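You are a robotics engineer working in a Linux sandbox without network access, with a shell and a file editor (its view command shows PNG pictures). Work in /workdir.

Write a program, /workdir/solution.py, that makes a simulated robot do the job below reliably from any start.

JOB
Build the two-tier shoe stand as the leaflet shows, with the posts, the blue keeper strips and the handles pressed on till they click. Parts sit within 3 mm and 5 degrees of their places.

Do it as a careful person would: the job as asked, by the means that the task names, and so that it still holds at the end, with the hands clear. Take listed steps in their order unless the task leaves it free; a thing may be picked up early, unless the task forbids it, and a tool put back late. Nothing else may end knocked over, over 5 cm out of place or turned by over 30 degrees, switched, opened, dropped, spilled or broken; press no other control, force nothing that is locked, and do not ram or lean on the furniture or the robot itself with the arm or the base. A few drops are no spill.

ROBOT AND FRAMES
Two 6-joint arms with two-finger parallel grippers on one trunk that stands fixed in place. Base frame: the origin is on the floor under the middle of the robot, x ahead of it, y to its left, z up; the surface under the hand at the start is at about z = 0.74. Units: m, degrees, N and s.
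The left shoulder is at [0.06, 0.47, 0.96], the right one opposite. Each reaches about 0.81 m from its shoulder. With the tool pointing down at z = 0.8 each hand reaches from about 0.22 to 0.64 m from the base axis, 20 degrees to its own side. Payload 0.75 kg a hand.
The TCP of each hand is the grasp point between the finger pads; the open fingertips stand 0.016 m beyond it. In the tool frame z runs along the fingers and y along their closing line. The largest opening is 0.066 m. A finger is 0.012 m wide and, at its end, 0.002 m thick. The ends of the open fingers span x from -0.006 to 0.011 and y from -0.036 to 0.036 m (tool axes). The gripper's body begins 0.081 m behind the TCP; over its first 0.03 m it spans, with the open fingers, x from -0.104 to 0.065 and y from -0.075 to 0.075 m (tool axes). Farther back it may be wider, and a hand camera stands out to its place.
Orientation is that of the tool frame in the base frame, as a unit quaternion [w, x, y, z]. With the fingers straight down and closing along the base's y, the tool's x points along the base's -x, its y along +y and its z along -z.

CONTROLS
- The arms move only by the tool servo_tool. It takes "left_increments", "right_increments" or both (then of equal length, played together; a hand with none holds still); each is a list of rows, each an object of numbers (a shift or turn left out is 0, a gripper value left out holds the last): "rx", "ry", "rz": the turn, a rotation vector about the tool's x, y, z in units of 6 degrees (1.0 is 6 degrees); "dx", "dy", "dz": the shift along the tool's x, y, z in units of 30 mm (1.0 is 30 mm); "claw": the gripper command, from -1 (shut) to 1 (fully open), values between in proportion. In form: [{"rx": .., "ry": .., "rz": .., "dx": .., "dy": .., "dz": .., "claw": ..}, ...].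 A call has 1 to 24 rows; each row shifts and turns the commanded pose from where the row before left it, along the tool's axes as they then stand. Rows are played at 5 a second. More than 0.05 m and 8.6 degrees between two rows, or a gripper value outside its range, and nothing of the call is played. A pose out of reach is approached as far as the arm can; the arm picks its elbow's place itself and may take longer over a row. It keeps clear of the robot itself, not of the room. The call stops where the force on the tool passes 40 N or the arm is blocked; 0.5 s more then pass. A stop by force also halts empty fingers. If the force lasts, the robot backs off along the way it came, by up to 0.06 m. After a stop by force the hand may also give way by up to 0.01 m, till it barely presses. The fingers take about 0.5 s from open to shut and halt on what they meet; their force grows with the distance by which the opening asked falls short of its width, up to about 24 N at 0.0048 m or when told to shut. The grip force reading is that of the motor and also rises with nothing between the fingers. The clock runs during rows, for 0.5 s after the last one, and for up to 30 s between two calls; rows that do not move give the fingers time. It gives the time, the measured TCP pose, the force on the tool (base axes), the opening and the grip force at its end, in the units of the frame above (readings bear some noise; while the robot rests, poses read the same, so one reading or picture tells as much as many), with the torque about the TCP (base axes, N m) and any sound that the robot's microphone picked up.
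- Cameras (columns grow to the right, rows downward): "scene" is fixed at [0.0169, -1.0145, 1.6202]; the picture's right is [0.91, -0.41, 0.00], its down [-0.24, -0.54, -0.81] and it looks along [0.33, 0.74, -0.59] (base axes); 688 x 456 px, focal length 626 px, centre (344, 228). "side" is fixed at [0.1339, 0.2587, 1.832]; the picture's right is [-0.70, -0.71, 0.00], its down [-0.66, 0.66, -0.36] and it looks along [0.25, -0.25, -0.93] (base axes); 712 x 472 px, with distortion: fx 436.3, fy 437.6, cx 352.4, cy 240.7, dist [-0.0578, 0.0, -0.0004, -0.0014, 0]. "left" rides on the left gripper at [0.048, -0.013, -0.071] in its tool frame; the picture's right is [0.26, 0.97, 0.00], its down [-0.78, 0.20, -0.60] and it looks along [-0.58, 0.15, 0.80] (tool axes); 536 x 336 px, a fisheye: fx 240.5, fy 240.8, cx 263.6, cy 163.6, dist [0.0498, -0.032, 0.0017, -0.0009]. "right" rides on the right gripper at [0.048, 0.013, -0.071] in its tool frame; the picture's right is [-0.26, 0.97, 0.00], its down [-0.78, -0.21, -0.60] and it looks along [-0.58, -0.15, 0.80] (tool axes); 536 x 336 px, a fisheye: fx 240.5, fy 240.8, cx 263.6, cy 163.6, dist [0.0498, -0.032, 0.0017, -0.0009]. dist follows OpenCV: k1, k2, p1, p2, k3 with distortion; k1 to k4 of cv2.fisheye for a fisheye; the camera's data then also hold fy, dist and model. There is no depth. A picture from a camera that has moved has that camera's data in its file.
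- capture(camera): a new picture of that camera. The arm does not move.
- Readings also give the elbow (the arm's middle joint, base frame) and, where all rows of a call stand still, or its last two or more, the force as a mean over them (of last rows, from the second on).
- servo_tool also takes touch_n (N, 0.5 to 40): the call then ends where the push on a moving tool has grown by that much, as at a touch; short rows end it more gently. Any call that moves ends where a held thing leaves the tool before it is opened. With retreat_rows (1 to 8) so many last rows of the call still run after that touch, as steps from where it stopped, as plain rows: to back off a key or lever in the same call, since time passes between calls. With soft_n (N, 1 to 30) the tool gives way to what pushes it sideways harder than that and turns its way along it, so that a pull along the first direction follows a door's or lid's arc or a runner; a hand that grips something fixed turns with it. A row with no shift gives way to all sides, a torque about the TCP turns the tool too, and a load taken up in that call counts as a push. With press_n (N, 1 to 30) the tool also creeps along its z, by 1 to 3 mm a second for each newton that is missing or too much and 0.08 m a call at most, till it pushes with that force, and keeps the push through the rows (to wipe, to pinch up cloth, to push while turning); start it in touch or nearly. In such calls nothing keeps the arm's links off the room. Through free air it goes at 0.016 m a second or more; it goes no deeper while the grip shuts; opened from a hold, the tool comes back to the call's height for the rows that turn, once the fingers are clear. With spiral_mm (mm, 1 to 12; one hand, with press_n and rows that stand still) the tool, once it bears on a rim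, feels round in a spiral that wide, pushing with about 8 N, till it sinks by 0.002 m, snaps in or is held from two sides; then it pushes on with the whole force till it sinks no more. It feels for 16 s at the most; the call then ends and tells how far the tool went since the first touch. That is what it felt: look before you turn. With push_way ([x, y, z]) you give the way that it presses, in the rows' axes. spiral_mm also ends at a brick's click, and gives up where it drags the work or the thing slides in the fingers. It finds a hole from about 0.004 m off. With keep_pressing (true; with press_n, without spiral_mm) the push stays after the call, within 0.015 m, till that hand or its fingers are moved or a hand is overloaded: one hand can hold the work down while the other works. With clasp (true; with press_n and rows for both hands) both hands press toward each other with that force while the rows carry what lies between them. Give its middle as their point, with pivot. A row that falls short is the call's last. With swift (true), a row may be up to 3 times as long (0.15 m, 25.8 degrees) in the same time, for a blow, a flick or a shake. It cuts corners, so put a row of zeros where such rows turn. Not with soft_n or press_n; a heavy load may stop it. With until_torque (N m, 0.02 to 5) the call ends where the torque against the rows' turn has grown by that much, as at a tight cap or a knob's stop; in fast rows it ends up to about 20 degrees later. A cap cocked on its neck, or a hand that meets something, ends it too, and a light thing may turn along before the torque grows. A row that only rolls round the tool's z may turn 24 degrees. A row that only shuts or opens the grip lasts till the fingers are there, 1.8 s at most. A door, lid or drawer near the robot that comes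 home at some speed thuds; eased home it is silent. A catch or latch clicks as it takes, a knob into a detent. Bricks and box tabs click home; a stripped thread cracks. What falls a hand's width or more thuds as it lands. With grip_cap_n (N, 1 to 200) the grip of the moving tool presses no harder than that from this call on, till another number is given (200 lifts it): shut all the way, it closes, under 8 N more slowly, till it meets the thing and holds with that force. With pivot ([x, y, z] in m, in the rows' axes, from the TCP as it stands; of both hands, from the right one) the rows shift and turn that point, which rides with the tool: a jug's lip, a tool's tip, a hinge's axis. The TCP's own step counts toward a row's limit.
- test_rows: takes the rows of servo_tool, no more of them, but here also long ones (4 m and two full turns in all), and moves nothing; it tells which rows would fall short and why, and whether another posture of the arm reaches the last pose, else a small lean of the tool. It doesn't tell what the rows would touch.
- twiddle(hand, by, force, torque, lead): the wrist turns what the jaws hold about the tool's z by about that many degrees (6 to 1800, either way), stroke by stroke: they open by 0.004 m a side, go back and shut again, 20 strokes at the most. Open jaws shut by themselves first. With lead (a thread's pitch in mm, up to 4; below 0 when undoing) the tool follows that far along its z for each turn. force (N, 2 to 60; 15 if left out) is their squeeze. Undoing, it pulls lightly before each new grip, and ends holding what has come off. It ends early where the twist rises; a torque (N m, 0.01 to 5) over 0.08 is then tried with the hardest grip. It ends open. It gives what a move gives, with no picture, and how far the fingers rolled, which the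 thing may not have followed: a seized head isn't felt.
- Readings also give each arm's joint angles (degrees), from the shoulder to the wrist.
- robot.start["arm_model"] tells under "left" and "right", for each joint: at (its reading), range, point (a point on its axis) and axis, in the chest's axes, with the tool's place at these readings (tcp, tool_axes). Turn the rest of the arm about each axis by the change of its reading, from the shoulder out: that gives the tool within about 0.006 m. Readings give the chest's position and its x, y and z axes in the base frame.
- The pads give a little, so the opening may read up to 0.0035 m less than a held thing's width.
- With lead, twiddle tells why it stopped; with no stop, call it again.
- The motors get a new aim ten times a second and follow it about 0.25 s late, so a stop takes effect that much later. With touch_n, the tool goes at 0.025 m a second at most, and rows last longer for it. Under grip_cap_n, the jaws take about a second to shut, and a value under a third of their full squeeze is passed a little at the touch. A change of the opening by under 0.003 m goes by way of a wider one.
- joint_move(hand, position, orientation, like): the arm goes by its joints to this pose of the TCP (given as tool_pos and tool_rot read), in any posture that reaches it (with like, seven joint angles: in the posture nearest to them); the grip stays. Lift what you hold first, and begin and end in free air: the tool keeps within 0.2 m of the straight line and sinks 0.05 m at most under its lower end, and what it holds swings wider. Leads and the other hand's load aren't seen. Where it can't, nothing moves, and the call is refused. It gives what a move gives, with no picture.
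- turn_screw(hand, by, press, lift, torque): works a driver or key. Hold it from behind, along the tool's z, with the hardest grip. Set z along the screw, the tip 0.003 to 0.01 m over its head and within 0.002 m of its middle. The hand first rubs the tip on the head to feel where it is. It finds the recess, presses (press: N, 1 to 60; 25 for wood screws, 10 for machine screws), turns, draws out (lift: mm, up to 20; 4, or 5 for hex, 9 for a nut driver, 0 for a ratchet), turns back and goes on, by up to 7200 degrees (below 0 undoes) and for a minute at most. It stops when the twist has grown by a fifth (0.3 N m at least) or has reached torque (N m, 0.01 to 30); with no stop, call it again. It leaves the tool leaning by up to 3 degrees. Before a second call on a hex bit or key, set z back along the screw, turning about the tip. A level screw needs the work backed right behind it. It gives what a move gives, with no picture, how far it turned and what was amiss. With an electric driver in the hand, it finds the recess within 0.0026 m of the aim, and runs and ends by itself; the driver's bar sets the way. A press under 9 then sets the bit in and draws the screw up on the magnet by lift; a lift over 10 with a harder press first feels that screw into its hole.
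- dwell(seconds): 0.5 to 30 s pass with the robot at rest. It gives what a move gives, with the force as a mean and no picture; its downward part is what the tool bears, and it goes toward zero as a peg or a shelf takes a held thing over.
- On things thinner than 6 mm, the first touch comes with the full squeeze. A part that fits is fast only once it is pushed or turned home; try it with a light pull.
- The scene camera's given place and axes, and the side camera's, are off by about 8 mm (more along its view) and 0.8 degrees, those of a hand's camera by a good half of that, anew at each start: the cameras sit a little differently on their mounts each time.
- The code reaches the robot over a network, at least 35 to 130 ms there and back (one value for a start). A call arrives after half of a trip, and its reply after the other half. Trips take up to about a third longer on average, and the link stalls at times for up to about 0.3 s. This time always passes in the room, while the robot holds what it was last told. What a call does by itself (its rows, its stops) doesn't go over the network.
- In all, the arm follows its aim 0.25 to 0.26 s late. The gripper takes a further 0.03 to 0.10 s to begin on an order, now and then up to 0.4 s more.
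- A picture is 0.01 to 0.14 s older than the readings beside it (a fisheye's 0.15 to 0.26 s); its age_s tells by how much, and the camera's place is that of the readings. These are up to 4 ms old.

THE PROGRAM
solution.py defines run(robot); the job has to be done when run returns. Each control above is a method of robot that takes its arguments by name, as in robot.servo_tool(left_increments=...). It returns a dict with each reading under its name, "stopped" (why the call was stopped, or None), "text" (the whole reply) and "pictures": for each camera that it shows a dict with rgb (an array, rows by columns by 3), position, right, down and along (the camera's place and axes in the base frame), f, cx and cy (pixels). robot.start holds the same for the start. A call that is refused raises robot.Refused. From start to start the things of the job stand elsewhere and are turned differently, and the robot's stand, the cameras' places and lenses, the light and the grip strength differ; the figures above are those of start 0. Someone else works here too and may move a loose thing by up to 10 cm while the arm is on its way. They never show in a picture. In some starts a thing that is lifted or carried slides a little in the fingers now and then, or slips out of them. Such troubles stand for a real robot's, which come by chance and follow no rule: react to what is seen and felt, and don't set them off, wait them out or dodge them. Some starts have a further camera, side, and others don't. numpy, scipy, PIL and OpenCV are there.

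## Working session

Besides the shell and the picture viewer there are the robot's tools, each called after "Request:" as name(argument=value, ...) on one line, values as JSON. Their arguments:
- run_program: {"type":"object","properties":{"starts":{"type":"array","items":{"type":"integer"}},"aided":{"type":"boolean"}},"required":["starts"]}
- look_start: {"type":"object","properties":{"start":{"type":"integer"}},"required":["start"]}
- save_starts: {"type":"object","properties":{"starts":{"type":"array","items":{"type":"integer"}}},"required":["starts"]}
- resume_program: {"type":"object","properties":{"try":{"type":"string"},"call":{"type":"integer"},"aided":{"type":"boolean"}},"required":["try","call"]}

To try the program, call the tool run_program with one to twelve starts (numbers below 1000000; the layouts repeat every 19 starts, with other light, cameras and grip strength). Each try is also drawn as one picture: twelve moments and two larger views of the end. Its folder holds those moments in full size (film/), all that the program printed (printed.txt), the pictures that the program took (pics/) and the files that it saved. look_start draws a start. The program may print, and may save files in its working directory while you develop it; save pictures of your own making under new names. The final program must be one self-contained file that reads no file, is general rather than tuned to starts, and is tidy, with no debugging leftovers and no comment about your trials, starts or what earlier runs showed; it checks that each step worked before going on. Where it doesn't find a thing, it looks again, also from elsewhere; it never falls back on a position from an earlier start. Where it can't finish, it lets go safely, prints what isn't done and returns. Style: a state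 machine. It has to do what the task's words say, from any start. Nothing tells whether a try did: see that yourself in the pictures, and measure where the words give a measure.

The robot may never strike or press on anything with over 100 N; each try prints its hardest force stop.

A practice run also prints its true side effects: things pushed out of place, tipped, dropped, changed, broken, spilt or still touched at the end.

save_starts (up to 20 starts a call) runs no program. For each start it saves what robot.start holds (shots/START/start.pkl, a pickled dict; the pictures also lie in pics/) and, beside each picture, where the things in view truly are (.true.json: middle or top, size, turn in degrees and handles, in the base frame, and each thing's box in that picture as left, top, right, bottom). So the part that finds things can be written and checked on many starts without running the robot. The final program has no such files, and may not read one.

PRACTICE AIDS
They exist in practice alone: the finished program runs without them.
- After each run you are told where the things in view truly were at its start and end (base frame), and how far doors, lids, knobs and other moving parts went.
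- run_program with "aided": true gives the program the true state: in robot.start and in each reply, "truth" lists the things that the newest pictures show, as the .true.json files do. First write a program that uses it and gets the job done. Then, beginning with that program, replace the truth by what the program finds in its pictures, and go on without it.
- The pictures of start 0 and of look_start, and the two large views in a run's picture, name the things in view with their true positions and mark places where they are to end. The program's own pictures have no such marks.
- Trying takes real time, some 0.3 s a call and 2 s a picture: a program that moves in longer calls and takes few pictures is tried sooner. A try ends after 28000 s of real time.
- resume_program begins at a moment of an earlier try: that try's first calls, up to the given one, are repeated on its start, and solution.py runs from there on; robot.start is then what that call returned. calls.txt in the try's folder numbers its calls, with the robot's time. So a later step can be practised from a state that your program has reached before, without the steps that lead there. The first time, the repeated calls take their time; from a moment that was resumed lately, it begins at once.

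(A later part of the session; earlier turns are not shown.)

```bash
cd /workdir && sed -n 860,1320p solution.py
```

```text
    cameras, prior = [view.T for view in views], Prior(part, millimetres, degrees, axes=level_axes(part))
    seek(prior, views, scene + [part])
    fit = Fit([(view, part) for view in views], [prior] + [Prior(view, 0.7, 0.1) for view in views], scene, reach=2)
    verdict = Verdict(fit, part)
    for view, camera in zip(views, cameras):
        view.T = camera
    return verdict


class Survey:
    """Maps of the table, level by level, that tell where all views see a part's colour."""

    def __init__(self, views, known=()):
        self.views, self.known, self.maps = views, [], {}
        self.unexplained = [view.usable for view in views]
        self.add(known)

    def add(self, parts):
        self.known += parts
        self.unexplained = [mask * (1 - view.cover(parts)) for view, mask in zip(self.views, self.unexplained)]
        self.maps.clear()

    def level(self, colour, height):
        key = colour, round(height / MM)
        if key not in self.maps:
            votes, voters = 0.1, 0.2
            for view, mask in zip(self.views, self.unexplained):
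                pixels = view.project(TABLE_GRID + Z * height)
                votes = votes + sample(view.likeness(colour) * mask, pixels)
                voters = voters + sample(mask, pixels)
            self.maps[key] = np.float32(votes / voters) ** 2
        return self.maps[key]

    def matches(self, shape, rest, heights, count):
        """The best scores and poses for a shape that rests in that way."""
        half = int(norm(apply(rest, shape.hull)[:, :2]).max() / CELL) + 5
        side = np.arange(-2 * half, 2 * half + 1) * CELL / 2
        plane = np.stack(np.meshgrid(side, side, 0.0), axis=-1).reshape(-1, 3)
        cuts = np.float32([shape.contains(apply(inverse(rest), plane + Z * h)).reshape(len(side), -1) for h in heights])
        rims = np.float32([cv2.dilate(cut, np.ones((11, 11))) - cv2.dilate(cut, np.ones((3, 3))) for cut in cuts])
        kernels = [4 * cv2.GaussianBlur(kernel, (3, 3), 0) for kernel in cuts / cuts.sum() - rims / rims.sum()]
        yaws = np.arange(0, 2 * np.pi, 1.6 / (half - 4))
        best, best_yaw = np.full(TABLE_GRID.shape[:2], -1.0), np.zeros(TABLE_GRID.shape[:2])
        for yaw in yaws:
            warp = cv2.getRotationMatrix2D((2 * half, 2 * half), -yaw / DEG, 1)
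            score = sum(cv2.filter2D(self.level(shape.colour, h), -1, cv2.warpAffine(k, warp, k.shape)[::2, ::2],
                                     borderType=cv2.BORDER_REPLICATE) for h, k in zip(heights, kernels))
            best_yaw[score > best] = yaw
            best = np.maximum(best, score)
        peaks = np.argwhere((best == cv2.dilate(best, np.ones((9, 9)))) & (best > 0.2) & IN_REACH)
        peaks = sorted(map(tuple, peaks), key=lambda cell: -best[cell])[:count]
        return [(best[cell], flat_pose(*TABLE_GRID[cell][:2], best_yaw[cell]) @ rest) for cell in peaks]

    def relief(self):
        """How high the known parts reach at each place of the table."""
        top, points = np.full(TABLE_GRID.shape[:2], TABLE + 10 * MM, np.float32), filling(self.known)
        np.maximum.at(top.reshape(-1), cell_numbers(points), points[:, 2])
        return cv2.dilate(top, np.ones((5, 5)))

    def strays(self, shape):
        """Scores and poses, propped up in any way, in which a shape explains colour that no known part does."""
        grid, votes, voters = TABLE_GRID + np.arange(1, 54)[:, None, None, None] * CELL * Z, 0, 1
        for view, unexplained in zip(self.views, self.unexplained):
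            like = view.likeness(shape.colour)
            fresh = like * view.usable * (1 - view.cover([p for p in self.known if p.shape.colour == shape.colour]))
            slender = fresh * ramp(cv2.dilate(cv2.blur(fresh, (61, 61)), np.ones((41, 41))), 0.6, 0.4)
            pixels = view.project(grid)
            votes = votes + sample(slender - (1 - like) * unexplained, pixels)
            voters = voters + sample(view.usable, pixels)
        volume, top = votes / voters * IN_REACH, self.relief()
        core, spots = thinned(shape.flesh, 12 * MM), grid[volume >= min(0.25, volume.max())]
        core = core[np.argsort(core[:, np.ptp(core, axis=0).argmax()])]

        def scores(poses):
            points = apply_each(poses, core)
            halves = np.array_split(points[..., 2] - sample(top, cells(points)), 2, axis=-1)
            unborne = ramp(np.max([half.min(-1) for half in halves], axis=0), 10 * MM, 100 * MM)
            places = np.moveaxis((points - grid[0, 0, 0]) / CELL, -1, 0)[::-1]
            return map_coordinates(volume, places, order=1, cval=-0.5).mean(-1) - unborne

        anchors = RANDOM.choice(spots, 60000)
        poses = scattered(len(anchors), 0, (180, 15, 180)) @ pose(rot=RESTS[shape][-1][0][:3, :3])
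        poses[:, :3, 3] = anchors - np.einsum("nij,nj->ni", poses[:, :3, :3], RANDOM.choice(core, len(anchors)))
        poses, middle = poses[np.argsort(-scores(poses))[:100]], pose(core.mean(0))
        for _ in range(12):
            changes = scattered(100, 20 * RANDOM.random((100, 3)) ** 3, 15 * RANDOM.random((100, 3)) ** 3)
            trials = poses[:, None] @ middle @ np.vstack([[pose()], changes]) @ inverse(middle)
            poses = trials[np.arange(len(poses)), scores(trials).argmax(1)]
        poses = poses[np.argsort(-scores(poses))]
        places = (poses @ middle)[:, :3, 3]
        poses = poses[~np.tril(norm(places[:, None] - places) < 15 * MM, -1).any(1)][:5]
        return [match for match in zip(scores(poses), poses) if match[0] > 0.1]

    def confirmed(self, shape, T, doubt):
        """The part, fitted to the pictures' edges near that pose, or None if they don't show it."""
        parts = [Part(shape, T @ twin) for twin in LOOK_ALIKES.get(shape, [pose()])]
        verdicts = {part: refit(part, self.views, self.known, *doubt) for part in parts}
        part = max(parts, key=lambda part: verdicts[part].merit)
        return part if verdicts[part].there else None

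    def find(self, shape, count, matches, doubt):
        """Up to count parts of a shape that are not known yet, from a list of scores and poses."""
        found = []
        for _, T in sorted(matches, key=lambda match: -match[0]):
            if len(found) < count and not overlaps(Part(shape, T), self.known):
                part = self.confirmed(shape, T, doubt)
                if part and not overlaps(part, self.known):
                    found.append(part)
                    self.add([part])
        return found

    def find_resting(self, shape, count, rests):
        matches = [match for rest, heights in rests for match in self.matches(shape, rest, mm(*heights), 3 * count + 3)]
        return self.find(shape, count, matches, RESTING_DOUBT)


def frame_fit(view, frame, millimetres, degrees):
    """Fits a camera's pose to the frame; None if the picture doesn't confirm it."""
    fit = Fit([(view, frame)], [Prior(view, millimetres, degrees)])
    count, share = fit.support(frame)
    return fit if count > 150 and share > 0.62 else None


def calibrate(models, all_views):
    """Finds the base frame in both arms' views; gives the corrected arm models and the frame, or None."""
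    frame = Part(FRAME, pose())
    models, _ = calibrated([Sightings(model, views) for model, views in zip(models, all_views)], frame.T)
    all_sightings = [Sightings(model, views) for model, views in zip(models, all_views)]
    for seen, views in zip(all_sightings, all_views):
        finds = []
        for view in views:
            view.T = seen.model.camera(view.joints)
            for _, T in Survey([view]).matches(FRAME, pose(), mm(17), 1):
                guess = Part(FRAME, T if T[0, 0] > 0 else T @ rolled(180, Z))
                fit = frame_fit(view, guess, 8, 1.5)
                finds += [(np.prod(fit.support(guess)), view, guess.T, fit)] if fit else []
            if len(finds) == 3:
                break
        if not finds:
            return None
        _, view, T, fit = max(finds, key=lambda find: find[0])
        if seen is all_sightings[0]:
            frame.T = T
        view.T = frame.T @ inverse(T) @ view.T
        seen.add(view, fit.evidence)
    for millimetres, degrees in ((8, 1.5), (5, 0.7)):
        models, frame.T = calibrated(all_sightings, frame.T)
        all_sightings = [Sightings(model, views) for model, views in zip(models, all_views)]
        for seen, views in zip(all_sightings, all_views):
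            for view in views:
                view.T = seen.model.camera(view.joints)
                fit = frame_fit(view, frame, millimetres, degrees)
                if fit:
                    seen.add(view, fit.evidence)
    if min(len(seen.joints) for seen in all_sightings) < 4:
        return None
    models, frame.T = calibrated(all_sightings, frame.T)
    return models, frame


# ------------------------------------------------------------------ the arms

OPEN = 0.066
GIVE = np.array([0.2, 0.2, 0.18, 0.5, 0.5, 0.5]) * DEG  # how far each joint yields to one newton metre
JOINT_LEVERS = np.array([0.45, 0.45, 0.35, 0.15, 0.2, 0.1])  # about how far a radian of each joint moves the hand
PAD_X = 3.5 * MM  # the middle of the finger pads, across the tool


class Setback(Exception):
    """A step that did not work."""


def hand_spheres(opening):
    """Centres and radii of spheres that fill the hand; each radius includes the room that this bit needs."""
    finger = mm((1.5, 1.5, 13.5, 2.2), (6, 1.5, 13.5, 2.2), (-1, 3, 6, 3.5), (7.5, 3, 6, 3.5), (-3, 5, -4, 6),
                (8.5, 5, -4, 6), (-5, 9, -17, 10), (9, 9, -17, 10), (-8, 13, -35, 15), (14, 13, -35, 16),
                (-10, 16, -58, 20), (16, 16, -58, 22))
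    finger[:, 1] += opening / 2
    body = [(0, y, -98, 28) for y in (-58, -30, 30, 58)] + [(46, y, -85, 28) for y in (-13, 13)]
    body += [(0, 0, z, 48) for z in (-115, -155, -200)] + [(-50, 0, -135, 28)]
    body += [(-80, y, -122, 36) for y in (-14, 14)] + [(0, y, -84, 16) for y in (-64, 64)]
    return np.vstack([finger, finger * (1, -1, 1, 1), mm(*body)])


def joint_lag(q, way):
    """How far friction and weight keep each joint from its aim after it has moved that way."""
    upper, fore = UPPER_ARM * np.sin(q[1] + ELBOW_CRANK), FOREARM * np.sin(q[1] + q[2])
    rising = (-0.13, 1.23 * upper + 1.29 * fore - 0.6, -0.32 * fore - 0.17, -0.12, -0.27, -0.14)
    falling = (0.13, 4.7 * upper + 1.42 * fore + 0.76, 0.22 * fore + 0.34, 0.12, 0.27, 0.14)
    sag = np.where(way > 0, (0, 0.56, 0.57, 2, 0.9, 0), (0, 1.05, 1.25, 2, 1.35, 0))
    return DEG * (np.where(way > 0, rising, falling) - sag * jacobian(q)[2])


class Arm:
    """One arm: its readings, its calibrated model, its camera and what it holds."""

    def __init__(self, robot, side, readings):
        self.robot, self.side, self.readings = robot, side, readings
        self.sign = 1 if side == "left" else -1
        self.shoulder = np.array(readings["chest position"]) + (0.06, 0.47 * self.sign, 0)
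        self.lens = View(robot.capture(camera=side)["pictures"][side])
        self.model = ArmModel(self.shoulder, inverse(self.stated_pose()) @ self.lens.T)
        self.library = posture_library(self)
        self.aim, self.way = self.joints(), np.ones(6)
        self.opening = OPEN
        self.table_colour = self.clear_sight = None
        self.load = self.grasp = None

    def read(self, name):
        return np.array(self.readings[f"{self.side}_{name}"])

    def stated_pose(self):
        return pose(self.read("tool_pos"), Rotation.from_quat(np.roll(self.read("tool_rot"), -1)).as_matrix())

    def joints(self):
        """The joint angles, refined by the finer reading of the tool's pose."""
        q = self.read("joint angles")[[0, 1, 3, 4, 5, 6]] * np.where([1, 0, 0, 1, 0, 1], -self.sign, 1) * DEG
        weights = np.repeat([7.0, 0.8], 3)
        miss = difference(self.stated_pose(), forward(self.shoulder, q)[0]) * weights
        slopes = jacobian(q) * weights[:, None]
        return q + np.linalg.solve(slopes.T @ slopes + np.eye(6), slopes.T @ miss)

    @property
    def T(self):
        return self.model.tool(self.joints())

    def spheres(self, q, opening=None):
        """Centres and radii of spheres that fill the hand and the arm in an array of postures."""
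        hand = hand_spheres(self.opening if opening is None else opening)
        T, elbow = forward(0 * X, q + self.model.offsets)
        shares = np.linspace(0, 0.85, 7)[:, None]
        elbow, wrist = elbow[..., None, :], apply_each(T, -HAND * Z[None])
        centres = np.concatenate([apply_each(T, hand[:, :3]), elbow + shares * (wrist - elbow)], axis=-2)
        return apply(self.model.foot, centres), np.r_[hand[:, 3], np.full(len(shares), 0.05)]

    def bulk(self, q):
        """The same spheres, and more for the load."""
        centres, radii = self.spheres(q)
        hull = apply(inverse(self.grasp), self.load.shape.hull) if self.load else np.zeros((0, 3))
        centres = np.concatenate([centres, apply_each(self.model.tool(q), hull)], axis=-2)
        return centres, np.r_[radii, np.full(len(hull), 3 * MM)]

    def hold(self, part):
        """Notes that the part, as it now stands, is fast in this hand."""
        self.load, self.grasp = part, inverse(part.T) @ self.T

    def _note(self, reply):
        """Keeps a reply's readings and sounds; a call that was stopped is a setback."""
        self.readings.update(reply)
        for heard in re.findall(r"heard: (.*)", reply.get("text", "")):
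            self.readings["sounds"] += re.findall(r"snap|click|pop", heard)
        if self.load:
            self.load.T = self.T @ inverse(self.grasp)
        if reply.get("stopped"):
            self.aim = self.joints()
            raise Setback(f"the {self.side} arm was {reply['stopped']}")

    def look(self):
        view = View(self.robot.capture(camera=self.side)["pictures"][self.side], self.table_colour, self.joints())
        self.model.foot = self.model.calibrated_foot
        view.T = self.model.camera(view.joints)
        self._note({})
        return view

    def trust(self, view):
        """Corrects the model, for postures near this one, by the camera's fitted pose."""
        self.model.foot = view.T @ inverse(self.model.camera(view.joints)) @ self.model.foot
        if self.load:
            self.hold(self.load)

    def learn_camera(self, views):
        """Learns the table's colour and the open fingers' outline from many views."""
        colours = np.array([view.table_colour for view in views])
        self.table_colour = np.median(colours / colours[:, 1:2], axis=0) * np.median(colours[:, 1])
        for view in views:
            view.balance(self.table_colour)
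        clear = np.median([view.usable for view in views], axis=0)
        self.clear_sight = ramp(cv2.blur(clear, (61, 61), borderType=cv2.BORDER_CONSTANT), 0.7, 1)
        self.lens.usable = cv2.erode(clear, np.ones((21, 21)), borderValue=0)

    def posture(self, x, y, z, heading, lean, roll):
        """The joint angles for a pose that is given for the left arm and mirrored for the right."""
        axes = tool_axes(-self.sign * heading * DEG, lean * DEG, -self.sign * roll * DEG)
        return self.model.joints(pose((x, y * self.sign, z), axes))

    def restate_aim(self):
        """Gives the aim as an absolute pose, so that errors of the relative steps don't pile up."""
        T = forward(self.shoulder, self.aim)[0]
        quaternion = np.roll(Rotation.from_matrix(T[:3, :3]).as_quat(), 1)
        try:
            self._note(self.robot.joint_move(hand=self.side, position=T[:3, 3].tolist(),
                                             orientation=quaternion.tolist()))
        except self.robot.Refused:
            self._note(self.robot.dwell(seconds=0.5))

    def play(self, aims, opening=None):
        """Sends the motors through these joint aims, one a row."""
        poses = forward(self.shoulder, np.vstack([self.aim, aims]))[0]
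        rows = []
        for step in inverse(poses[:-1]) @ poses[1:]:
            shift, spun = step[:3, 3] / 0.03, turn_vector(step[:3, :3]) / (6 * DEG)
            count = int(max(norm(shift), norm(spun)) / 1.4) + 1
            rows += [np.r_[turn(-spun * 6 * DEG * k / count) @ shift, spun] / count for k in range(count)]
        rows = [dict(zip(("dx", "dy", "dz", "rx", "ry", "rz"), row.tolist())) for row in rows]
        if opening is not None:
            rows[0]["claw"], self.opening = 2 * opening / OPEN - 1, opening
        try:
            for first in range(0, len(rows), 24):
                self._note(self.robot.servo_tool(**{f"{self.side}_increments": rows[first:first + 24]}))
        except self.robot.Refused as refusal:
            self._note({"stopped": f"refused a move: {refusal}"})
        self.aim = np.array(aims[-1])

    def follow(self, postures):
        """Goes through the postures, one a row, leading each joint by its expected lag."""
        aims, last = [], self.joints()
        for q in postures:
            moved = abs(q - last) > 0.04 * DEG
            self.way, last = np.where(moved, np.sign(q - last), self.way), np.where(moved, q, last)
            aims.append(q - joint_lag(q, self.way))
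        self.play(aims)

    def sweep(self, route, clearance=lambda postures: np.ones(len(postures))):
        """Goes straight in the joints from posture to posture, slowing at the corners and where room is short."""
        postures, shares = [], np.linspace(0, 1, 41)
        for a, b in zip([self.joints()] + route, route):
            rows = max(abs(b - a).max() / (7 * DEG), norm((b - a) * JOINT_LEVERS) / 0.035, 0.1)
            pace = 0.15 + 0.85 * ramp(clearance(a + np.outer(shares[1:], b - a)), 0, 35 * MM)
            clock = np.r_[0, np.cumsum(np.diff(shares) * rows / pace)]
            count = int(clock[-1]) + 1
            ticks = np.r_[0.5:count, count] / count * clock[-1]
            postures += list(a + np.outer(np.interp(ticks, clock, shares), b - a))
        self.follow(postures)
        self.restate_aim()

    def line(self, goal, step=10 * MM):
        """Moves the tool straight to a pose, slowing toward the end."""
        start = self.T
        change = difference(goal, start)
        count = int(max(norm(change[:3]) / step, norm(change[3:]) / (4 * DEG))) + 3
        shares = 1 - np.linspace(1, 0, count + 1)[1:] ** 1.8
        self.follow(self.model.joints(np.array([nudged(start, change * share) for share in shares])))

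    def lower(self, goal, step=3 * MM):
        """Steps over a pose that lies nearly straight below, and goes slowly down to it."""
        height = max(self.T[2, 3] - goal[2, 3], 0)
        heights = np.linspace(height, 0, int(height / step) + 3)[1:]
        self.follow(self.model.joints(np.array([shifted(goal, h * Z) for h in heights])))

    def press(self, goal, newtons):
        """Leads the joints beyond a pose so that the tool presses straight down there."""
        q = self.model.joints(goal)
        torques = -newtons * jacobian(q)[2]
        self.way = np.where(abs(torques) > 0.3, np.sign(torques), self.way)
        self.play(np.linspace(self.aim, q - joint_lag(q, self.way) + GIVE * torques, 4)[1:])

    def set_opening(self, opening):
        """Opens or shuts the fingers, with the arm eased so that it pushes no way."""
        q = self.joints()
        self.play([q - (joint_lag(q, self.way) + joint_lag(q, -self.way)) / 2] * 3, opening)
        self.opening = max(opening, float(self.read("grip_width")))


# ------------------------------------------------- grasps and the leaflet

NEVER = np.inf


def fan(site, closing, approach, depth, width, leans, cost=0.0):
    """Grasps of one site that lean about the closing line, each with its cost for fitting the part."""
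    grasps = []
    for lean, sign in itertools.product(leans, (1, -1)):
        along = turn(closing * lean * DEG) @ approach
        axes = np.array([np.cross(sign * closing, along), sign * closing, along]).T
        grasps.append((pose(site - axes @ (PAD_X, 0, depth * MM), axes), width * MM, cost + (lean / 60) ** 2))
    return grasps


class Handling:
    """How a kind of part is gripped, which turns leave it the same, and how it goes into its place."""

    def __init__(self, fans, twins, pegs, travel, snaps=False):
        grasps, self.twins = [], np.array(twins)
        for grasp in itertools.chain(*fans):
            if all(abs(self.twins @ grasp[0] - other[0]).max((1, 2)).min() > 1e-6 for other in grasps):
                grasps.append(grasp)
        self.grasps, self.widths, self.fitting_costs = map(np.array, zip(*grasps))
        self.all_grasps = self.twins[:, None] @ self.grasps
        self.opening = self.widths.max() + 14 * MM
        self.pegs, self.travel, self.snaps = mm(*pegs), travel * MM, snaps

    def twin_near(self, T, wanted):
        twins = T @ self.twins
        return twins[np.argmin(norm(difference(twins, wanted)))]


def leans(most):
    return range(-most, most + 1, 15)


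HALF_TURNS = [pose(), rolled(180, Z)]
HANDLING = {
    ROD: Handling([fan(mm(x, 0, 0), Y, -Z, 8, 10, leans(45), x / 12) for x in (0, 30, 70)]
                  + [fan(mm(x, 0, 0), Y, -Z, 12.5, 10, (-30, 0, 30), NEVER) for x in (0, 60)],
                  [half @ rolled(spun) for half in HALF_TURNS for spun in range(0, 360, 15)],
                  [(-HALF_WIDTH, 0, 0), (HALF_WIDTH, 0, 0)], BAR_TOP - POCKET_FLOOR),
    STRIP: Handling([fan(mm(x, 0, 8), Y, -Z, 13, 24, leans(60), x / 10) for x in (0, 18, 36, 58)]
                    + [fan(mm(45, 4, 6.3), Z, -Y, 8, STRIP_TOP, (-30, 0, 30), NEVER),
                       fan(mm(45, 0, 4.6), Y, Z, 13, 24, (-30, 0, 30), NEVER)],
                    HALF_TURNS, [(x, 0, 0) for x in PINS], PIN_TOP - BAR_TOP, snaps=True),
    POST: Handling([fan(mm(0, 0, z), Y, unit(X - Z), 5, width, leans(30), cost)
                    for z, width, cost in ((85, 17.4, 0.5), (120, 17.4, 0), (170, 11.8, 2))]
                   + [fan(mm(0, 0, z), Y, X, 12, 17.4, (-20, 0, 20, 40), NEVER) for z in (40, 120)],
                   [rolled(spun, Z) for spun in range(0, 360, 20)], [(0, 0, 0)], POST_FOOT, snaps=True),
    BAR: Handling([fan(mm(x, 0, 13), Y, -Z, 8, 24, leans(60), (x / 25) ** 2) for x in (-70, -36, 0, 36, 70)]
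                  + [fan(mm(x, y, z), closing, approach, 9, width, (-30, 0, 30), NEVER) for x in (-68, 0, 68)
                     for y, z, closing, approach, width in ((0, 7, Y, Z, 24), (4, 11, Z, -Y, 20), (-4, 11, Z, Y, 20))],
                  [pose()], [(x, 0, 0) for x in ENDS], POST_TOP - POST_SHOULDER),
    HANDLE: Handling([fan(arch(angle * DEG), Y, -Z, 6, 15.4, leans(60), (90 - angle) / 5) for angle in (90, 75, 60, 35)]
                     + [fan(arch(90 * DEG), *apply(rolled(aside), [Y, -Z]), 6, 15.4, leans(45), aside / 20)
                        for aside in (20, 40)]
                     + [fan(arch(angle * DEG), unit(arch(angle * DEG) * (1, 1, 1.2)), turn(X * aside * DEG) @ -Z,
                            10, 15.4, (-30, 0, 30), NEVER) for angle in (90, 45) for aside in (90, -90)],
                     HALF_TURNS, [(x, 0, 0) for x in ENDS], POST_TOP - POST_SHOULDER - RING_TOP, snaps=True),
}


class Slot:
    """A part's place on the frame, the slots that bear its pegs, and the part once it sits there."""

    def __init__(self, name, shape, x=0, y=0, z=0, yaw=0, bases=()):
        self.name, self.shape, self.bases = name, shape, bases
        self.place = pose(mm(x, y, z), turn(Z * yaw * DEG))
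        self.part = None

    def seat(self, frame):
        """Where the part is to sit, going by where its bases really are."""
        pegs = HANDLING[self.shape].pegs
        drawn = apply(frame.T @ self.place, pegs)
        real = np.array([apply(base.part.T @ inverse(base.place) @ self.place, peg) for base, peg in zip(self.bases, pegs)])
        swing = np.cross(unit(drawn[-1] - drawn[0]), unit(real[-1] - real[0]))
        return nudged(frame.T @ self.place, np.r_[(real - drawn).mean(0), swing])


def leaflet_slots():
    """The frame's own slot and all the others, in the leaflet's order."""
    sides = {"right": -HALF_WIDTH, "left": HALF_WIDTH}
    ends = {"far": HALF_DEPTH, "near": -HALF_DEPTH}

    def tier(name, z, bars):
        rods = [Slot(f"{name} rod {k + 1}", ROD, x, 0, z + POCKET_FLOOR + ROD_RADIUS, 90, bars)
                for k, x in enumerate(POCKETS[::-1])]
        return rods + [Slot(f"{name} {side} keeper strip", STRIP, 0, y, z + BAR_TOP, 0, (bar, bar))
                       for (side, y), bar in zip(sides.items(), bars)]

    base = Slot("base frame", FRAME)
    posts = {(end, side): Slot(f"{end} {side} post", POST, x, y, UPPER_TIER - POST_SHOULDER, 0, (base,))
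             for end, x in ends.items() for side, y in reversed(sides.items())}
    pairs = {side: (posts["near", side], posts["far", side]) for side in sides}
    bars = [Slot("right side bar", BAR, 0, -HALF_WIDTH, UPPER_TIER, 180, pairs["right"][::-1]),
            Slot("left side bar", BAR, 0, HALF_WIDTH, UPPER_TIER, 0, pairs["left"])]
```

```bash
cd /workdir && sed -n 1320,1720p solution.py
```

```text
            Slot("left side bar", BAR, 0, HALF_WIDTH, UPPER_TIER, 0, pairs["left"])]
    handles = [Slot(f"{side} handle", HANDLE, 0, y, UPPER_TIER + RING_TOP, 0, pairs[side])
               for side, y in reversed(sides.items())]
    return [base, *tier("lower", LOWER_TIER, (base, base)), *posts.values(), *bars[::-1],
            *tier("upper", UPPER_TIER, bars), *handles]


# ------------------------------------------------------------------ planning

STAND_OFF = 55 * MM  # from this far back an empty hand comes to a grasp
LIFT = 45 * MM
HOVER = 25 * MM
MARGIN = 20 * MM
HANDOVER_COST = 6


def backed(T, distance=STAND_OFF):
    return T @ pose(-distance * Z)


def gaps(first, second):
    """The least gap between two sets of spheres, each given as centres and radii."""
    (a, a_radii), (b, b_radii) = first, second
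    squares = (a * a).sum(-1)[..., None] + (b * b).sum(-1)[..., None, :] - 2 * a @ np.swapaxes(b, -1, -2)
    return (np.sqrt(abs(squares)) - a_radii[:, None] - b_radii).min((-1, -2))


class Site:
    """What stays put: the patch of table with the kit on it, and the leaflet behind the frame's first place."""

    def __init__(self, frame, parts):
        outline = cv2.convexHull(np.int32(cells(filling(parts))))
        self.T, self.patch = frame.T, cv2.fillConvexPoly(np.zeros(IN_REACH.shape, np.uint8), outline, 1)
        self.mishaps = []

    def misgivings(self, poses):
        """A cost for tool poses like those at which something went wrong."""
        return sum(4 * ramp((abs(poses - T) * (0.1, 0.1, 0.1, 1)).max((-1, -2)), 0.06, 0.02) for T in self.mishaps)

    def resting_places(self, shape, parts):
        """Poses in which a shape can lie on the table among the parts, and the gaps that it leaves."""
        bare = self.patch.copy()
        bare.flat[cell_numbers(filling(parts))] = 0
        spare = cv2.distanceTransform(bare, cv2.DIST_L2, 5) * CELL
        lying = RESTS[shape][shape in (POST, ROD)][0]
        spots = np.array([pose(spot) for spot in TABLE_GRID[::4, ::4][bare[::4, ::4] > 0]])
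        places = np.concatenate([spots @ rolled(yaw, Z) @ lying for yaw in range(0, 360, 10)])
        gap = sample(spare, cells(apply_each(places, shape.hull))).min(1)
        return places[gap > 10 * MM], gap[gap > 10 * MM]


class Room:
    """The table, the leaflet, the robot's own platform and some parts, as things to keep clear of."""

    def __init__(self, parts, site):
        self.parts, self.site, self.tree = parts, site, cKDTree(filling(parts))

    def distance(self, points):
        x, y, z = np.moveaxis(apply(inverse(self.site.T), points), -1, 0)
        leaflet = np.max([0.135 + 0.3 * z - x, 0.15 * (abs(y) - 0.2), z - 0.32], axis=0)
        parts = self.tree.query(points, eps=0.02, distance_upper_bound=0.09)[0]
        platform = np.maximum(points[..., 0] - 0.19, points[..., 2] - 0.84)
        return np.min([parts, leaflet, platform, points[..., 2] - TABLE], axis=0)

    def clearances(self, spheres):
        """The gap to each sphere, of whose radius a fifth is only there to spare."""
        return self.distance(spheres[0]) - 0.8 * spheres[1]

    def clearance(self, spheres):
        return self.clearances(spheres).min(-1)


def strain(q):
    """A cost that grows as a posture nears the joints' limits."""
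    spare = np.minimum(q - JOINT_LOW, JOINT_HIGH - q)
    return np.where(within_range(q), np.sum(ramp(spare, 20 * DEG, 0) ** 2, axis=-1) + 0.3 * q[..., 3] ** 2, NEVER)


def pose_costs(arm, room, poses, opening, costs=0):
    """Adds to the costs what it takes to hold the hand in each of the tool poses."""
    q = arm.model.joints(poses)
    costs = costs + strain(q) / 4
    usable = costs < NEVER
    spheres = arm.spheres(q[usable], opening)
    ease = (room.clearances(spheres) / (4 * MM + 0.4 * spheres[1])).min(-1)
    costs[usable] += np.where(ease > 0, 4 * ramp(ease, 1, 0) ** 2, NEVER)
    return costs


def stand_offs(arm, room, poses, opening, costs=0):
    """For each grasp, the better of the stand-offs behind and above it, and the costs with that way added."""
    behind = pose_costs(arm, room, backed(poses, STAND_OFF / 3), opening, costs)
    behind = pose_costs(arm, room, backed(poses), OPEN, behind)
    above = pose_costs(arm, room, shifted(poses, STAND_OFF / 3 * Z), opening, costs + 1)
    above = pose_costs(arm, room, shifted(poses, STAND_OFF * Z), OPEN, above)
    return np.where((above < behind)[..., None, None], shifted(poses, STAND_OFF * Z), backed(poses)), np.minimum(above, behind)


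def grasp_costs(arm, room, poses, opening, lift):
    """For each tool pose, the cost of coming to it with open fingers and of going straight up from it."""
    costs = pose_costs(arm, room, shifted(poses, lift * Z), opening, pose_costs(arm, room, poses, opening))
    return stand_offs(arm, room, poses, opening, costs)[1] + room.site.misgivings(poses)


class Stage:
    """A hand at a tool pose with one of a part's grasps."""

    def __init__(self, arm, T, grasp, part=None):
        self.arm, self.T, self.grasp, self.part = arm, T, grasp, part


class Meeting:
    """The best poses in which two hands can hold a part together, for each pair of its grasps."""

    def __init__(self, arms, room, shape):
        handling = HANDLING[shape]
        self.arms, self.opening = arms, handling.opening
        yaws = (0,) if shape is POST else range(0, 360, 30)
        rolls = (0,) if shape in (POST, ROD) else range(0, 360, 45)
        middle = pose(-shape.hull.mean(0))
        places = [pose((room.site.T[0, 3] - back, 0, z)) @ rolled(yaw, Z) @ rolled(roll) @ middle
                  for back, z in ((0.14, 0.90), (0.18, 0.96), (0.14, 1.04)) for yaw in yaws for roll in rolls]
        self.poses = np.array(places)[:, None, None] @ handling.all_grasps
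        self.costs = []
        for arm in arms:
            postures = arm.model.joints(np.array([self.poses, backed(self.poses)]))
            costs = strain(postures).mean(0) + 3 * (self.poses[..., 2, 3] - 0.9) + room.site.misgivings(self.poses)
            costs[room.distance(apply_each(np.array(places), shape.hull)).min(1) < MARGIN] = NEVER
            usable = costs < NEVER
            costs[usable] += np.where(room.clearance(arm.spheres(postures[:, usable], OPEN)).min(0) > MARGIN, 0, NEVER)
            self.costs.append(np.float32(costs))
        hand = hand_spheres(handling.opening)
        hand = np.float32(np.vstack([hand, hand[hand[:, 3] > 25 * MM] - (0, 0, STAND_OFF, 0)]))
        centres, radii = np.float32(apply_each(handling.all_grasps, hand[:, :3])), hand[:, 3]
        gap = np.array([gaps((own, radii), (centres, radii)) for own in centres[0]])
        self.crowding = np.float32(np.where(gap > 15 * MM, 2 * ramp(gap, 45 * MM, 15 * MM), NEVER))
        between = (inverse(handling.twins)[:, None] @ handling.twins)[:, :, None]
        self.relative = abs(between - handling.twins).max((3, 4)).argmin(2)
        self.table = np.array([self._choices(k).min((0, 1, 2)) for k in range(len(handling.grasps))])

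    def _choices(self, first_grasp):
        """Costs by place, the first hand's twin, the second hand's twin and its grasp."""
        first, second = self.costs
        return first[:, :, first_grasp, None, None] + second[:, None] + self.crowding[first_grasp][self.relative]

    def costs_from(self, giver):
        return self.table if giver is self.arms[0] else self.table.T

    def stages(self, giver, given, taken):
        order = 1 if giver is self.arms[0] else -1
        grasps = (given, taken)[::order]
        choices = self._choices(grasps[0])[..., grasps[1]]
        likely = np.argsort(choices, axis=None)[:60]
        places, *twins = np.unravel_index(likely, choices.shape)
        poses = [self.poses[places, twin, k] for twin, k in zip(twins, grasps)]
        gap = gaps(*(arm.spheres(arm.model.joints(np.array([T, backed(T)][::arm.sign])), self.opening)
                     for arm, T in zip(self.arms, poses)))
        best = np.argmin(choices.flat[likely] + 20 * ramp(gap.min(0), MARGIN, -MARGIN))
        return [Stage(arm, T[best], k) for arm, T, k in zip(self.arms, poses, grasps)][::order]


def cheapest_stages(arm, room, parts, lift, extra_costs=0):
    """For each grasp: its least cost on any of the parts, and the stage that has it."""
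    handling = HANDLING[parts[0].shape]
    poses = np.concatenate([part.T @ handling.all_grasps for part in parts])
    costs = grasp_costs(arm, room, poses, handling.opening, lift) + 4 * (handling.fitting_costs == NEVER)
    costs += np.repeat(extra_costs, len(handling.twins))[:, None]
    return [(costs[best, k], [Stage(arm, poses[best, k], k, parts[best // len(handling.twins)])])
            for k, best in enumerate(costs.argmin(0))]


def picking_stages(arm, room, parts, frame):
    """The ways to pick up one of the parts; those go first that the stand would hem in or the other arm can't reach."""
    places = np.array([part.T[:3, 3] for part in parts])
    apart = cKDTree(apply(frame.T, FRAME.hull)).query(places)[0]
    extra = 40 * np.minimum(apart, 0.16) - 8 * arm.sign * places[:, 1]
    return cheapest_stages(arm, room, parts, LIFT, extra - extra.min())


def cheapest(ways):
    return min(ways, key=lambda way: way[0])


def plan_transfer(arms, room, shape, beginnings, seat):
    """The cheapest stages that bring a part to its seat, with up to three handovers; None if there are none."""
    handling, meeting, ways, best = HANDLING[shape], None, beginnings, (NEVER, None)
    seated = [Part(shape, seat)]
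    built = Room(room.parts + seated, room.site)
    endings = {arm: cheapest_stages(arm, built, seated, handling.travel + HOVER) for arm in arms}
    for handovers in range(4):
        for arm in arms:
            for (cost, stages), (last_cost, last), fitting in zip(ways[arm], endings[arm], handling.fitting_costs):
                best = cheapest([best, (cost + last_cost + fitting, stages + last)])
        if best[0] <= min(cost for arm in arms for cost, _ in ways[arm]) + HANDOVER_COST:
            break
        meeting, earlier, ways = meeting or Meeting(arms, room, shape), ways, {}
        for giver, taker in (arms, arms[::-1]):
            costs = np.array([[cost] for cost, _ in earlier[giver]]) + meeting.costs_from(giver) + HANDOVER_COST
            ways[taker] = [(costs[given, taken], earlier[giver][given][1] + [(giver, given, taken)])
                           for taken, given in enumerate(costs.argmin(0))]
    if best[1] is None:
        return None
    first, *handovers, last = best[1]
    return [first] + [stage for handover in handovers for stage in meeting.stages(*handover)] + [last]


def posture_library(arm):
    """Many easy postures with the hand over the table."""
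    low, high = (0.2, -0.15, 0.8, -1.2, -0.3, -np.pi), (0.7, 0.6, 1.25, 1.2, 1.3, np.pi)
    x, y, z, aside, lean, roll = np.random.default_rng(0).uniform(low, high, (60000, 6)).T
    poses = np.tile(pose(), (len(x), 1, 1))
    poses[:, :3, 3] = np.c_[x, y * arm.sign, z]
    poses[:, :3, :3] = tool_axes(np.arctan2(y * arm.sign - arm.shoulder[1], x - arm.shoulder[0]) + aside, lean, roll)
    postures = backward(arm.shoulder, poses)
    return postures[strain(postures) < 0.9]


def shortest_route(nodes, open_between):
    """A short chain of postures from the first node to the second, or None."""
    length = norm((nodes[:, None] - nodes) * JOINT_LEVERS) + 0.05
    cost, routes = np.full(length.shape, NEVER), {0: []}
    cost[0, 1:] = length[0, 1:]
    for _ in range(2500):
        a, b = np.unravel_index(np.argmin(cost + 1.3 * length[1]), cost.shape)
        if cost[a, b] == NEVER or 1 in routes:
            break
        if open_between(nodes[a], nodes[b]):
            routes[b] = routes[a] + [nodes[b]]
            cost[b] = cost[a, b] + length[b]
            cost[:, list(routes)] = NEVER
        cost[a, b] = NEVER
    return routes.get(1)


def plan_route(arm, goal, clearance):
    """Postures between which the arm can go straight in its joints to the goal; None if there is no way."""
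    ends = np.array([arm.joints(), goal])
    if clearance(ends)[1] < -4 * MM or not within_range(goal, -3 * DEG):
        return None
    tools, lanes = arm.model.tool(ends), [ends]
    for tool, least in zip(tools, np.minimum(clearance(ends) - 2 * MM, 2 * MM)):
        for way in (Z, -tool[:3, 2]):
            lane = arm.model.joints(np.array([shifted(tool, way * far) for far in np.arange(0.02, 0.27, 0.02)]))
            lanes.append(lane[np.cumprod(within_range(lane) & (clearance(lane) > least)) > 0])
    lanes = np.vstack(lanes)
    lane_clearance = clearance(lanes)

    def free(postures):
        """Less than the usual margin will do only on the straight lanes that lead out from the ends."""
        apart = norm((postures[:, None] - lanes) * JOINT_LEVERS)
        return clearance(postures) > np.minimum((lane_clearance - 3 * MM + 0.15 * apart).min(1), MARGIN)

    def open_between(a, b):
        postures = spaced(a * JOINT_LEVERS, b * JOINT_LEVERS, 10 * MM) / JOINT_LEVERS
        return free(postures[len(postures) % 5 // 2::5]).all() and free(postures).all()

    exits = arm.model.joints(np.concatenate([shifted(backed(tools, back), Z * up)
                                             for back in (0, 0.05, 0.1) for up in np.arange(0, 0.29, 0.04)]))
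    blends = np.random.default_rng(0).choice(len(exits), (2, 60))
    detours = np.vstack([exits[blends].mean(0), np.c_[exits[blends[0], :5], exits[blends[1], 5]], arm.library[:120]])
    for nodes in (exits, np.vstack([exits, detours])):
        route = shortest_route(np.vstack([ends, nodes[within_range(nodes) & free(nodes)]]), open_between)
        if route:
            return route
    return None


def in_the_open(eye, points, spheres):
    """Whether the sight line to each point passes clear of the spheres."""
    centres, radii = spheres
    rays = unit(points - eye)
    along = np.clip(rays @ (centres - eye).T, 50 * MM, norm(points - eye)[:, None] - 10 * MM)
    return (norm(eye + along[..., None] * rays[:, None] - centres) > radii).all(1)


def landmarks(stand):
    return [part for part in stand if part.shape in (FRAME, POST, BAR)]


def insight(arm, q, part, stand, hand):
    """What a picture from that posture would tell about a held part's pose on the stand, as an inverse covariance."""
    arm.lens.T = arm.model.camera(q)

    def evidence(seen):
        edges = Edges(arm.lens, seen, [part] + stand)
        slopes = edges.linearised()[1] @ lever(seen.T[:3, 3] - part.T[:3, 3])
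        weight = edges.size * edges.sureness ** 2 * in_the_open(arm.lens.T[:3, 3], apply(seen.T, edges.point), hand)
        return 0.1 * slopes.T * weight @ slopes

    own = evidence(part)
    bearings = sum(map(evidence, landmarks(stand))) + Prior(part, 1.5, 0.3).weight
    return own - own @ np.linalg.solve(own + bearings, own)


def plan_viewpoint(arm, worker, seat, stand, clearance, shunned):
    """The posture from which the arm's camera adds most to what the working hand sees of its load over the seat."""
    part, hand = worker.load, worker.spheres(worker.joints())
    handling, postures = HANDLING[part.shape], np.vstack([[arm.joints()], arm.library])
    cameras = arm.model.camera(postures)
    pegs = apply_each(np.array([part.T, shifted(seat, handling.travel * Z)]), handling.pegs)
    local = apply_each(inverse(cameras)[:, None], pegs)
    promise = sample(arm.clear_sight, arm.lens.project(local, pose())) * ramp(norm(local), 0.34, 0.18)
    promise = promise.min(1).max(1) * ramp(cameras[:, 2, 3] - pegs[1, 0, 2], 0.04, 0.08)
    for eye in shunned:
        promise *= ramp(norm(cameras[:, :3, 3] - eye), 0.03, 0.1)
    likely = np.argsort(-promise * np.r_[1, RANDOM.random(len(arm.library))])[:700]
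    likely = likely[(promise[likely] > 0) & (clearance(postures[likely]) > 1.5 * MARGIN)]
    likely = [k for k in likely if in_the_open(cameras[k, :3, 3], pegs[1], hand).any()][:100]
    known = insight(worker, worker.joints(), part, stand, hand) + Prior(part, 3, 3).weight
    slopes = np.vstack([lever(peg - part.T[:3, 3])[:3] * [[1], [1], [0.3]] for peg in pegs[0]])

    def cost(q):
        doubt = slopes @ np.linalg.solve(known + insight(arm, q, part, stand, hand), slopes.T)
        return np.sqrt(np.trace(doubt)) * (1 + 0.3 * norm((q - postures[0]) * JOINT_LEVERS))
    return min(postures[likely], key=cost, default=None)


def sight_of(arm, cameras, points):
    """How well the arm's camera would see each point from each of these poses, from 0 to 1."""
    local = apply_each(inverse(cameras), points)
    steepness = (cameras[..., 2, 3, None] - points[:, 2]) / norm(local)
    return sample(arm.clear_sight, arm.lens.project(local, pose())) * ramp(norm(local), 0.6, 0.3) * ramp(steepness, 0.3, 0.7)


def plan_lookout(arm, points, interest, eyes, clearance):
    """The worth and the posture of the best view of the points that is not taken from near the earlier eyes."""
    postures = RANDOM.choice(arm.library, 2500)
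    postures = postures[clearance(postures) > 2 * MARGIN]
    cameras = arm.model.camera(postures)
    worth = sight_of(arm, cameras, points) @ interest / (1 + norm((postures - arm.joints()) * JOINT_LEVERS))
    for eye in eyes:
        worth *= ramp(norm(cameras[:, :3, 3] - eye), 0.04, 0.16)
    return worth.max(), postures[worth.argmax()]


# ------------------------------------------------------------------- the job

# Tool poses of the left hand (x, y, z, heading, lean, roll) from which the table is surveyed; the last is for resting.
SURVEY_POSES = [(0.36, 0.03, 1.0, -10, 0, 0), (0.43, 0.09, 1.0, 45, 12, -35), (0.41, 0.12, 1.05, 0, 0, 80),
                (0.45, 0.25, 1.02, 0, 0, -15), (0.49, 0.41, 1.02, 0, 0, -85), (0.40, 0.20, 1.03, 55, 35, 0),
                (0.26, 0.2, 1.05, 0, 0, -10), (0.28, 0.42, 1.07, 0, -8, -25)]
SURVEY_LEEWAY = (0.03, 0.04, 0, 10, 5, 15)  # by how much they may differ when the survey is repeated
GAP = 6 * MM  # between a part and its place, for the last look
TIGHTEST_PICK = 12
MOST_SETBACKS = 8  # for one part


class Job:
    """The state machine: each state is a method that returns the next state."""

    def __init__(self, robot):
        readings = dict(robot.start, sounds=[])
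        self.arms = [Arm(robot, side, readings) for side in ("left", "right")]
        self.slots, self.sounds = leaflet_slots(), readings["sounds"]
        self.kit = [slot.shape for slot in self.slots] + HOLDERS
        self.parts, self.frame, self.site = [], None, None
        self.slot = self.part = self.held = None
        self.stages, self.laid_aside, self.watched_from = [], [], []
        self.setbacks = self.attempts = 0
        self.aside = 0 * X

    def run(self):
        state = self.survey
        while state:
            try:
                state = state()
            except Setback as setback:
                print(f"Setback: {setback}")
                self.setbacks += 1
                state = self.recover if self.setbacks < MOST_SETBACKS else self.finish

    # ---- helpers

    @property
    def handling(self):
        return HANDLING[self.part.shape]

    def other(self, arm):
        return self.arms[arm is self.arms[0]]

    def stand(self):
        return [slot.part for slot in self.slots if slot.part]

    def loose(self, *shapes):
        return [part for shape in shapes for part in self.parts if part.shape is shape and part not in self.stand()]

    def is_fallen_in(self, part):
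        """Whether a loose part lies on the stand or within its frame."""
        points = apply(inverse(self.frame.T) @ part.T, part.shape.hull)
        return (abs(points[:, :2]) < mm(HALF_DEPTH, HALF_WIDTH)).all(1).any()

    def room(self, awaited=None):
        """The room as it is, or as it will be when it is the turn of the awaited part."""
        loads, ghosts = [arm.load for arm in self.arms], []
        for slot in self.slots if awaited else ():
            if slot.part is None:
                if slot.shape is awaited.shape:
                    break
                ghosts.append(Part(slot.shape, self.frame.T @ slot.place))
        return Room([part for part in self.parts if part not in loads] + ghosts, self.site)
```

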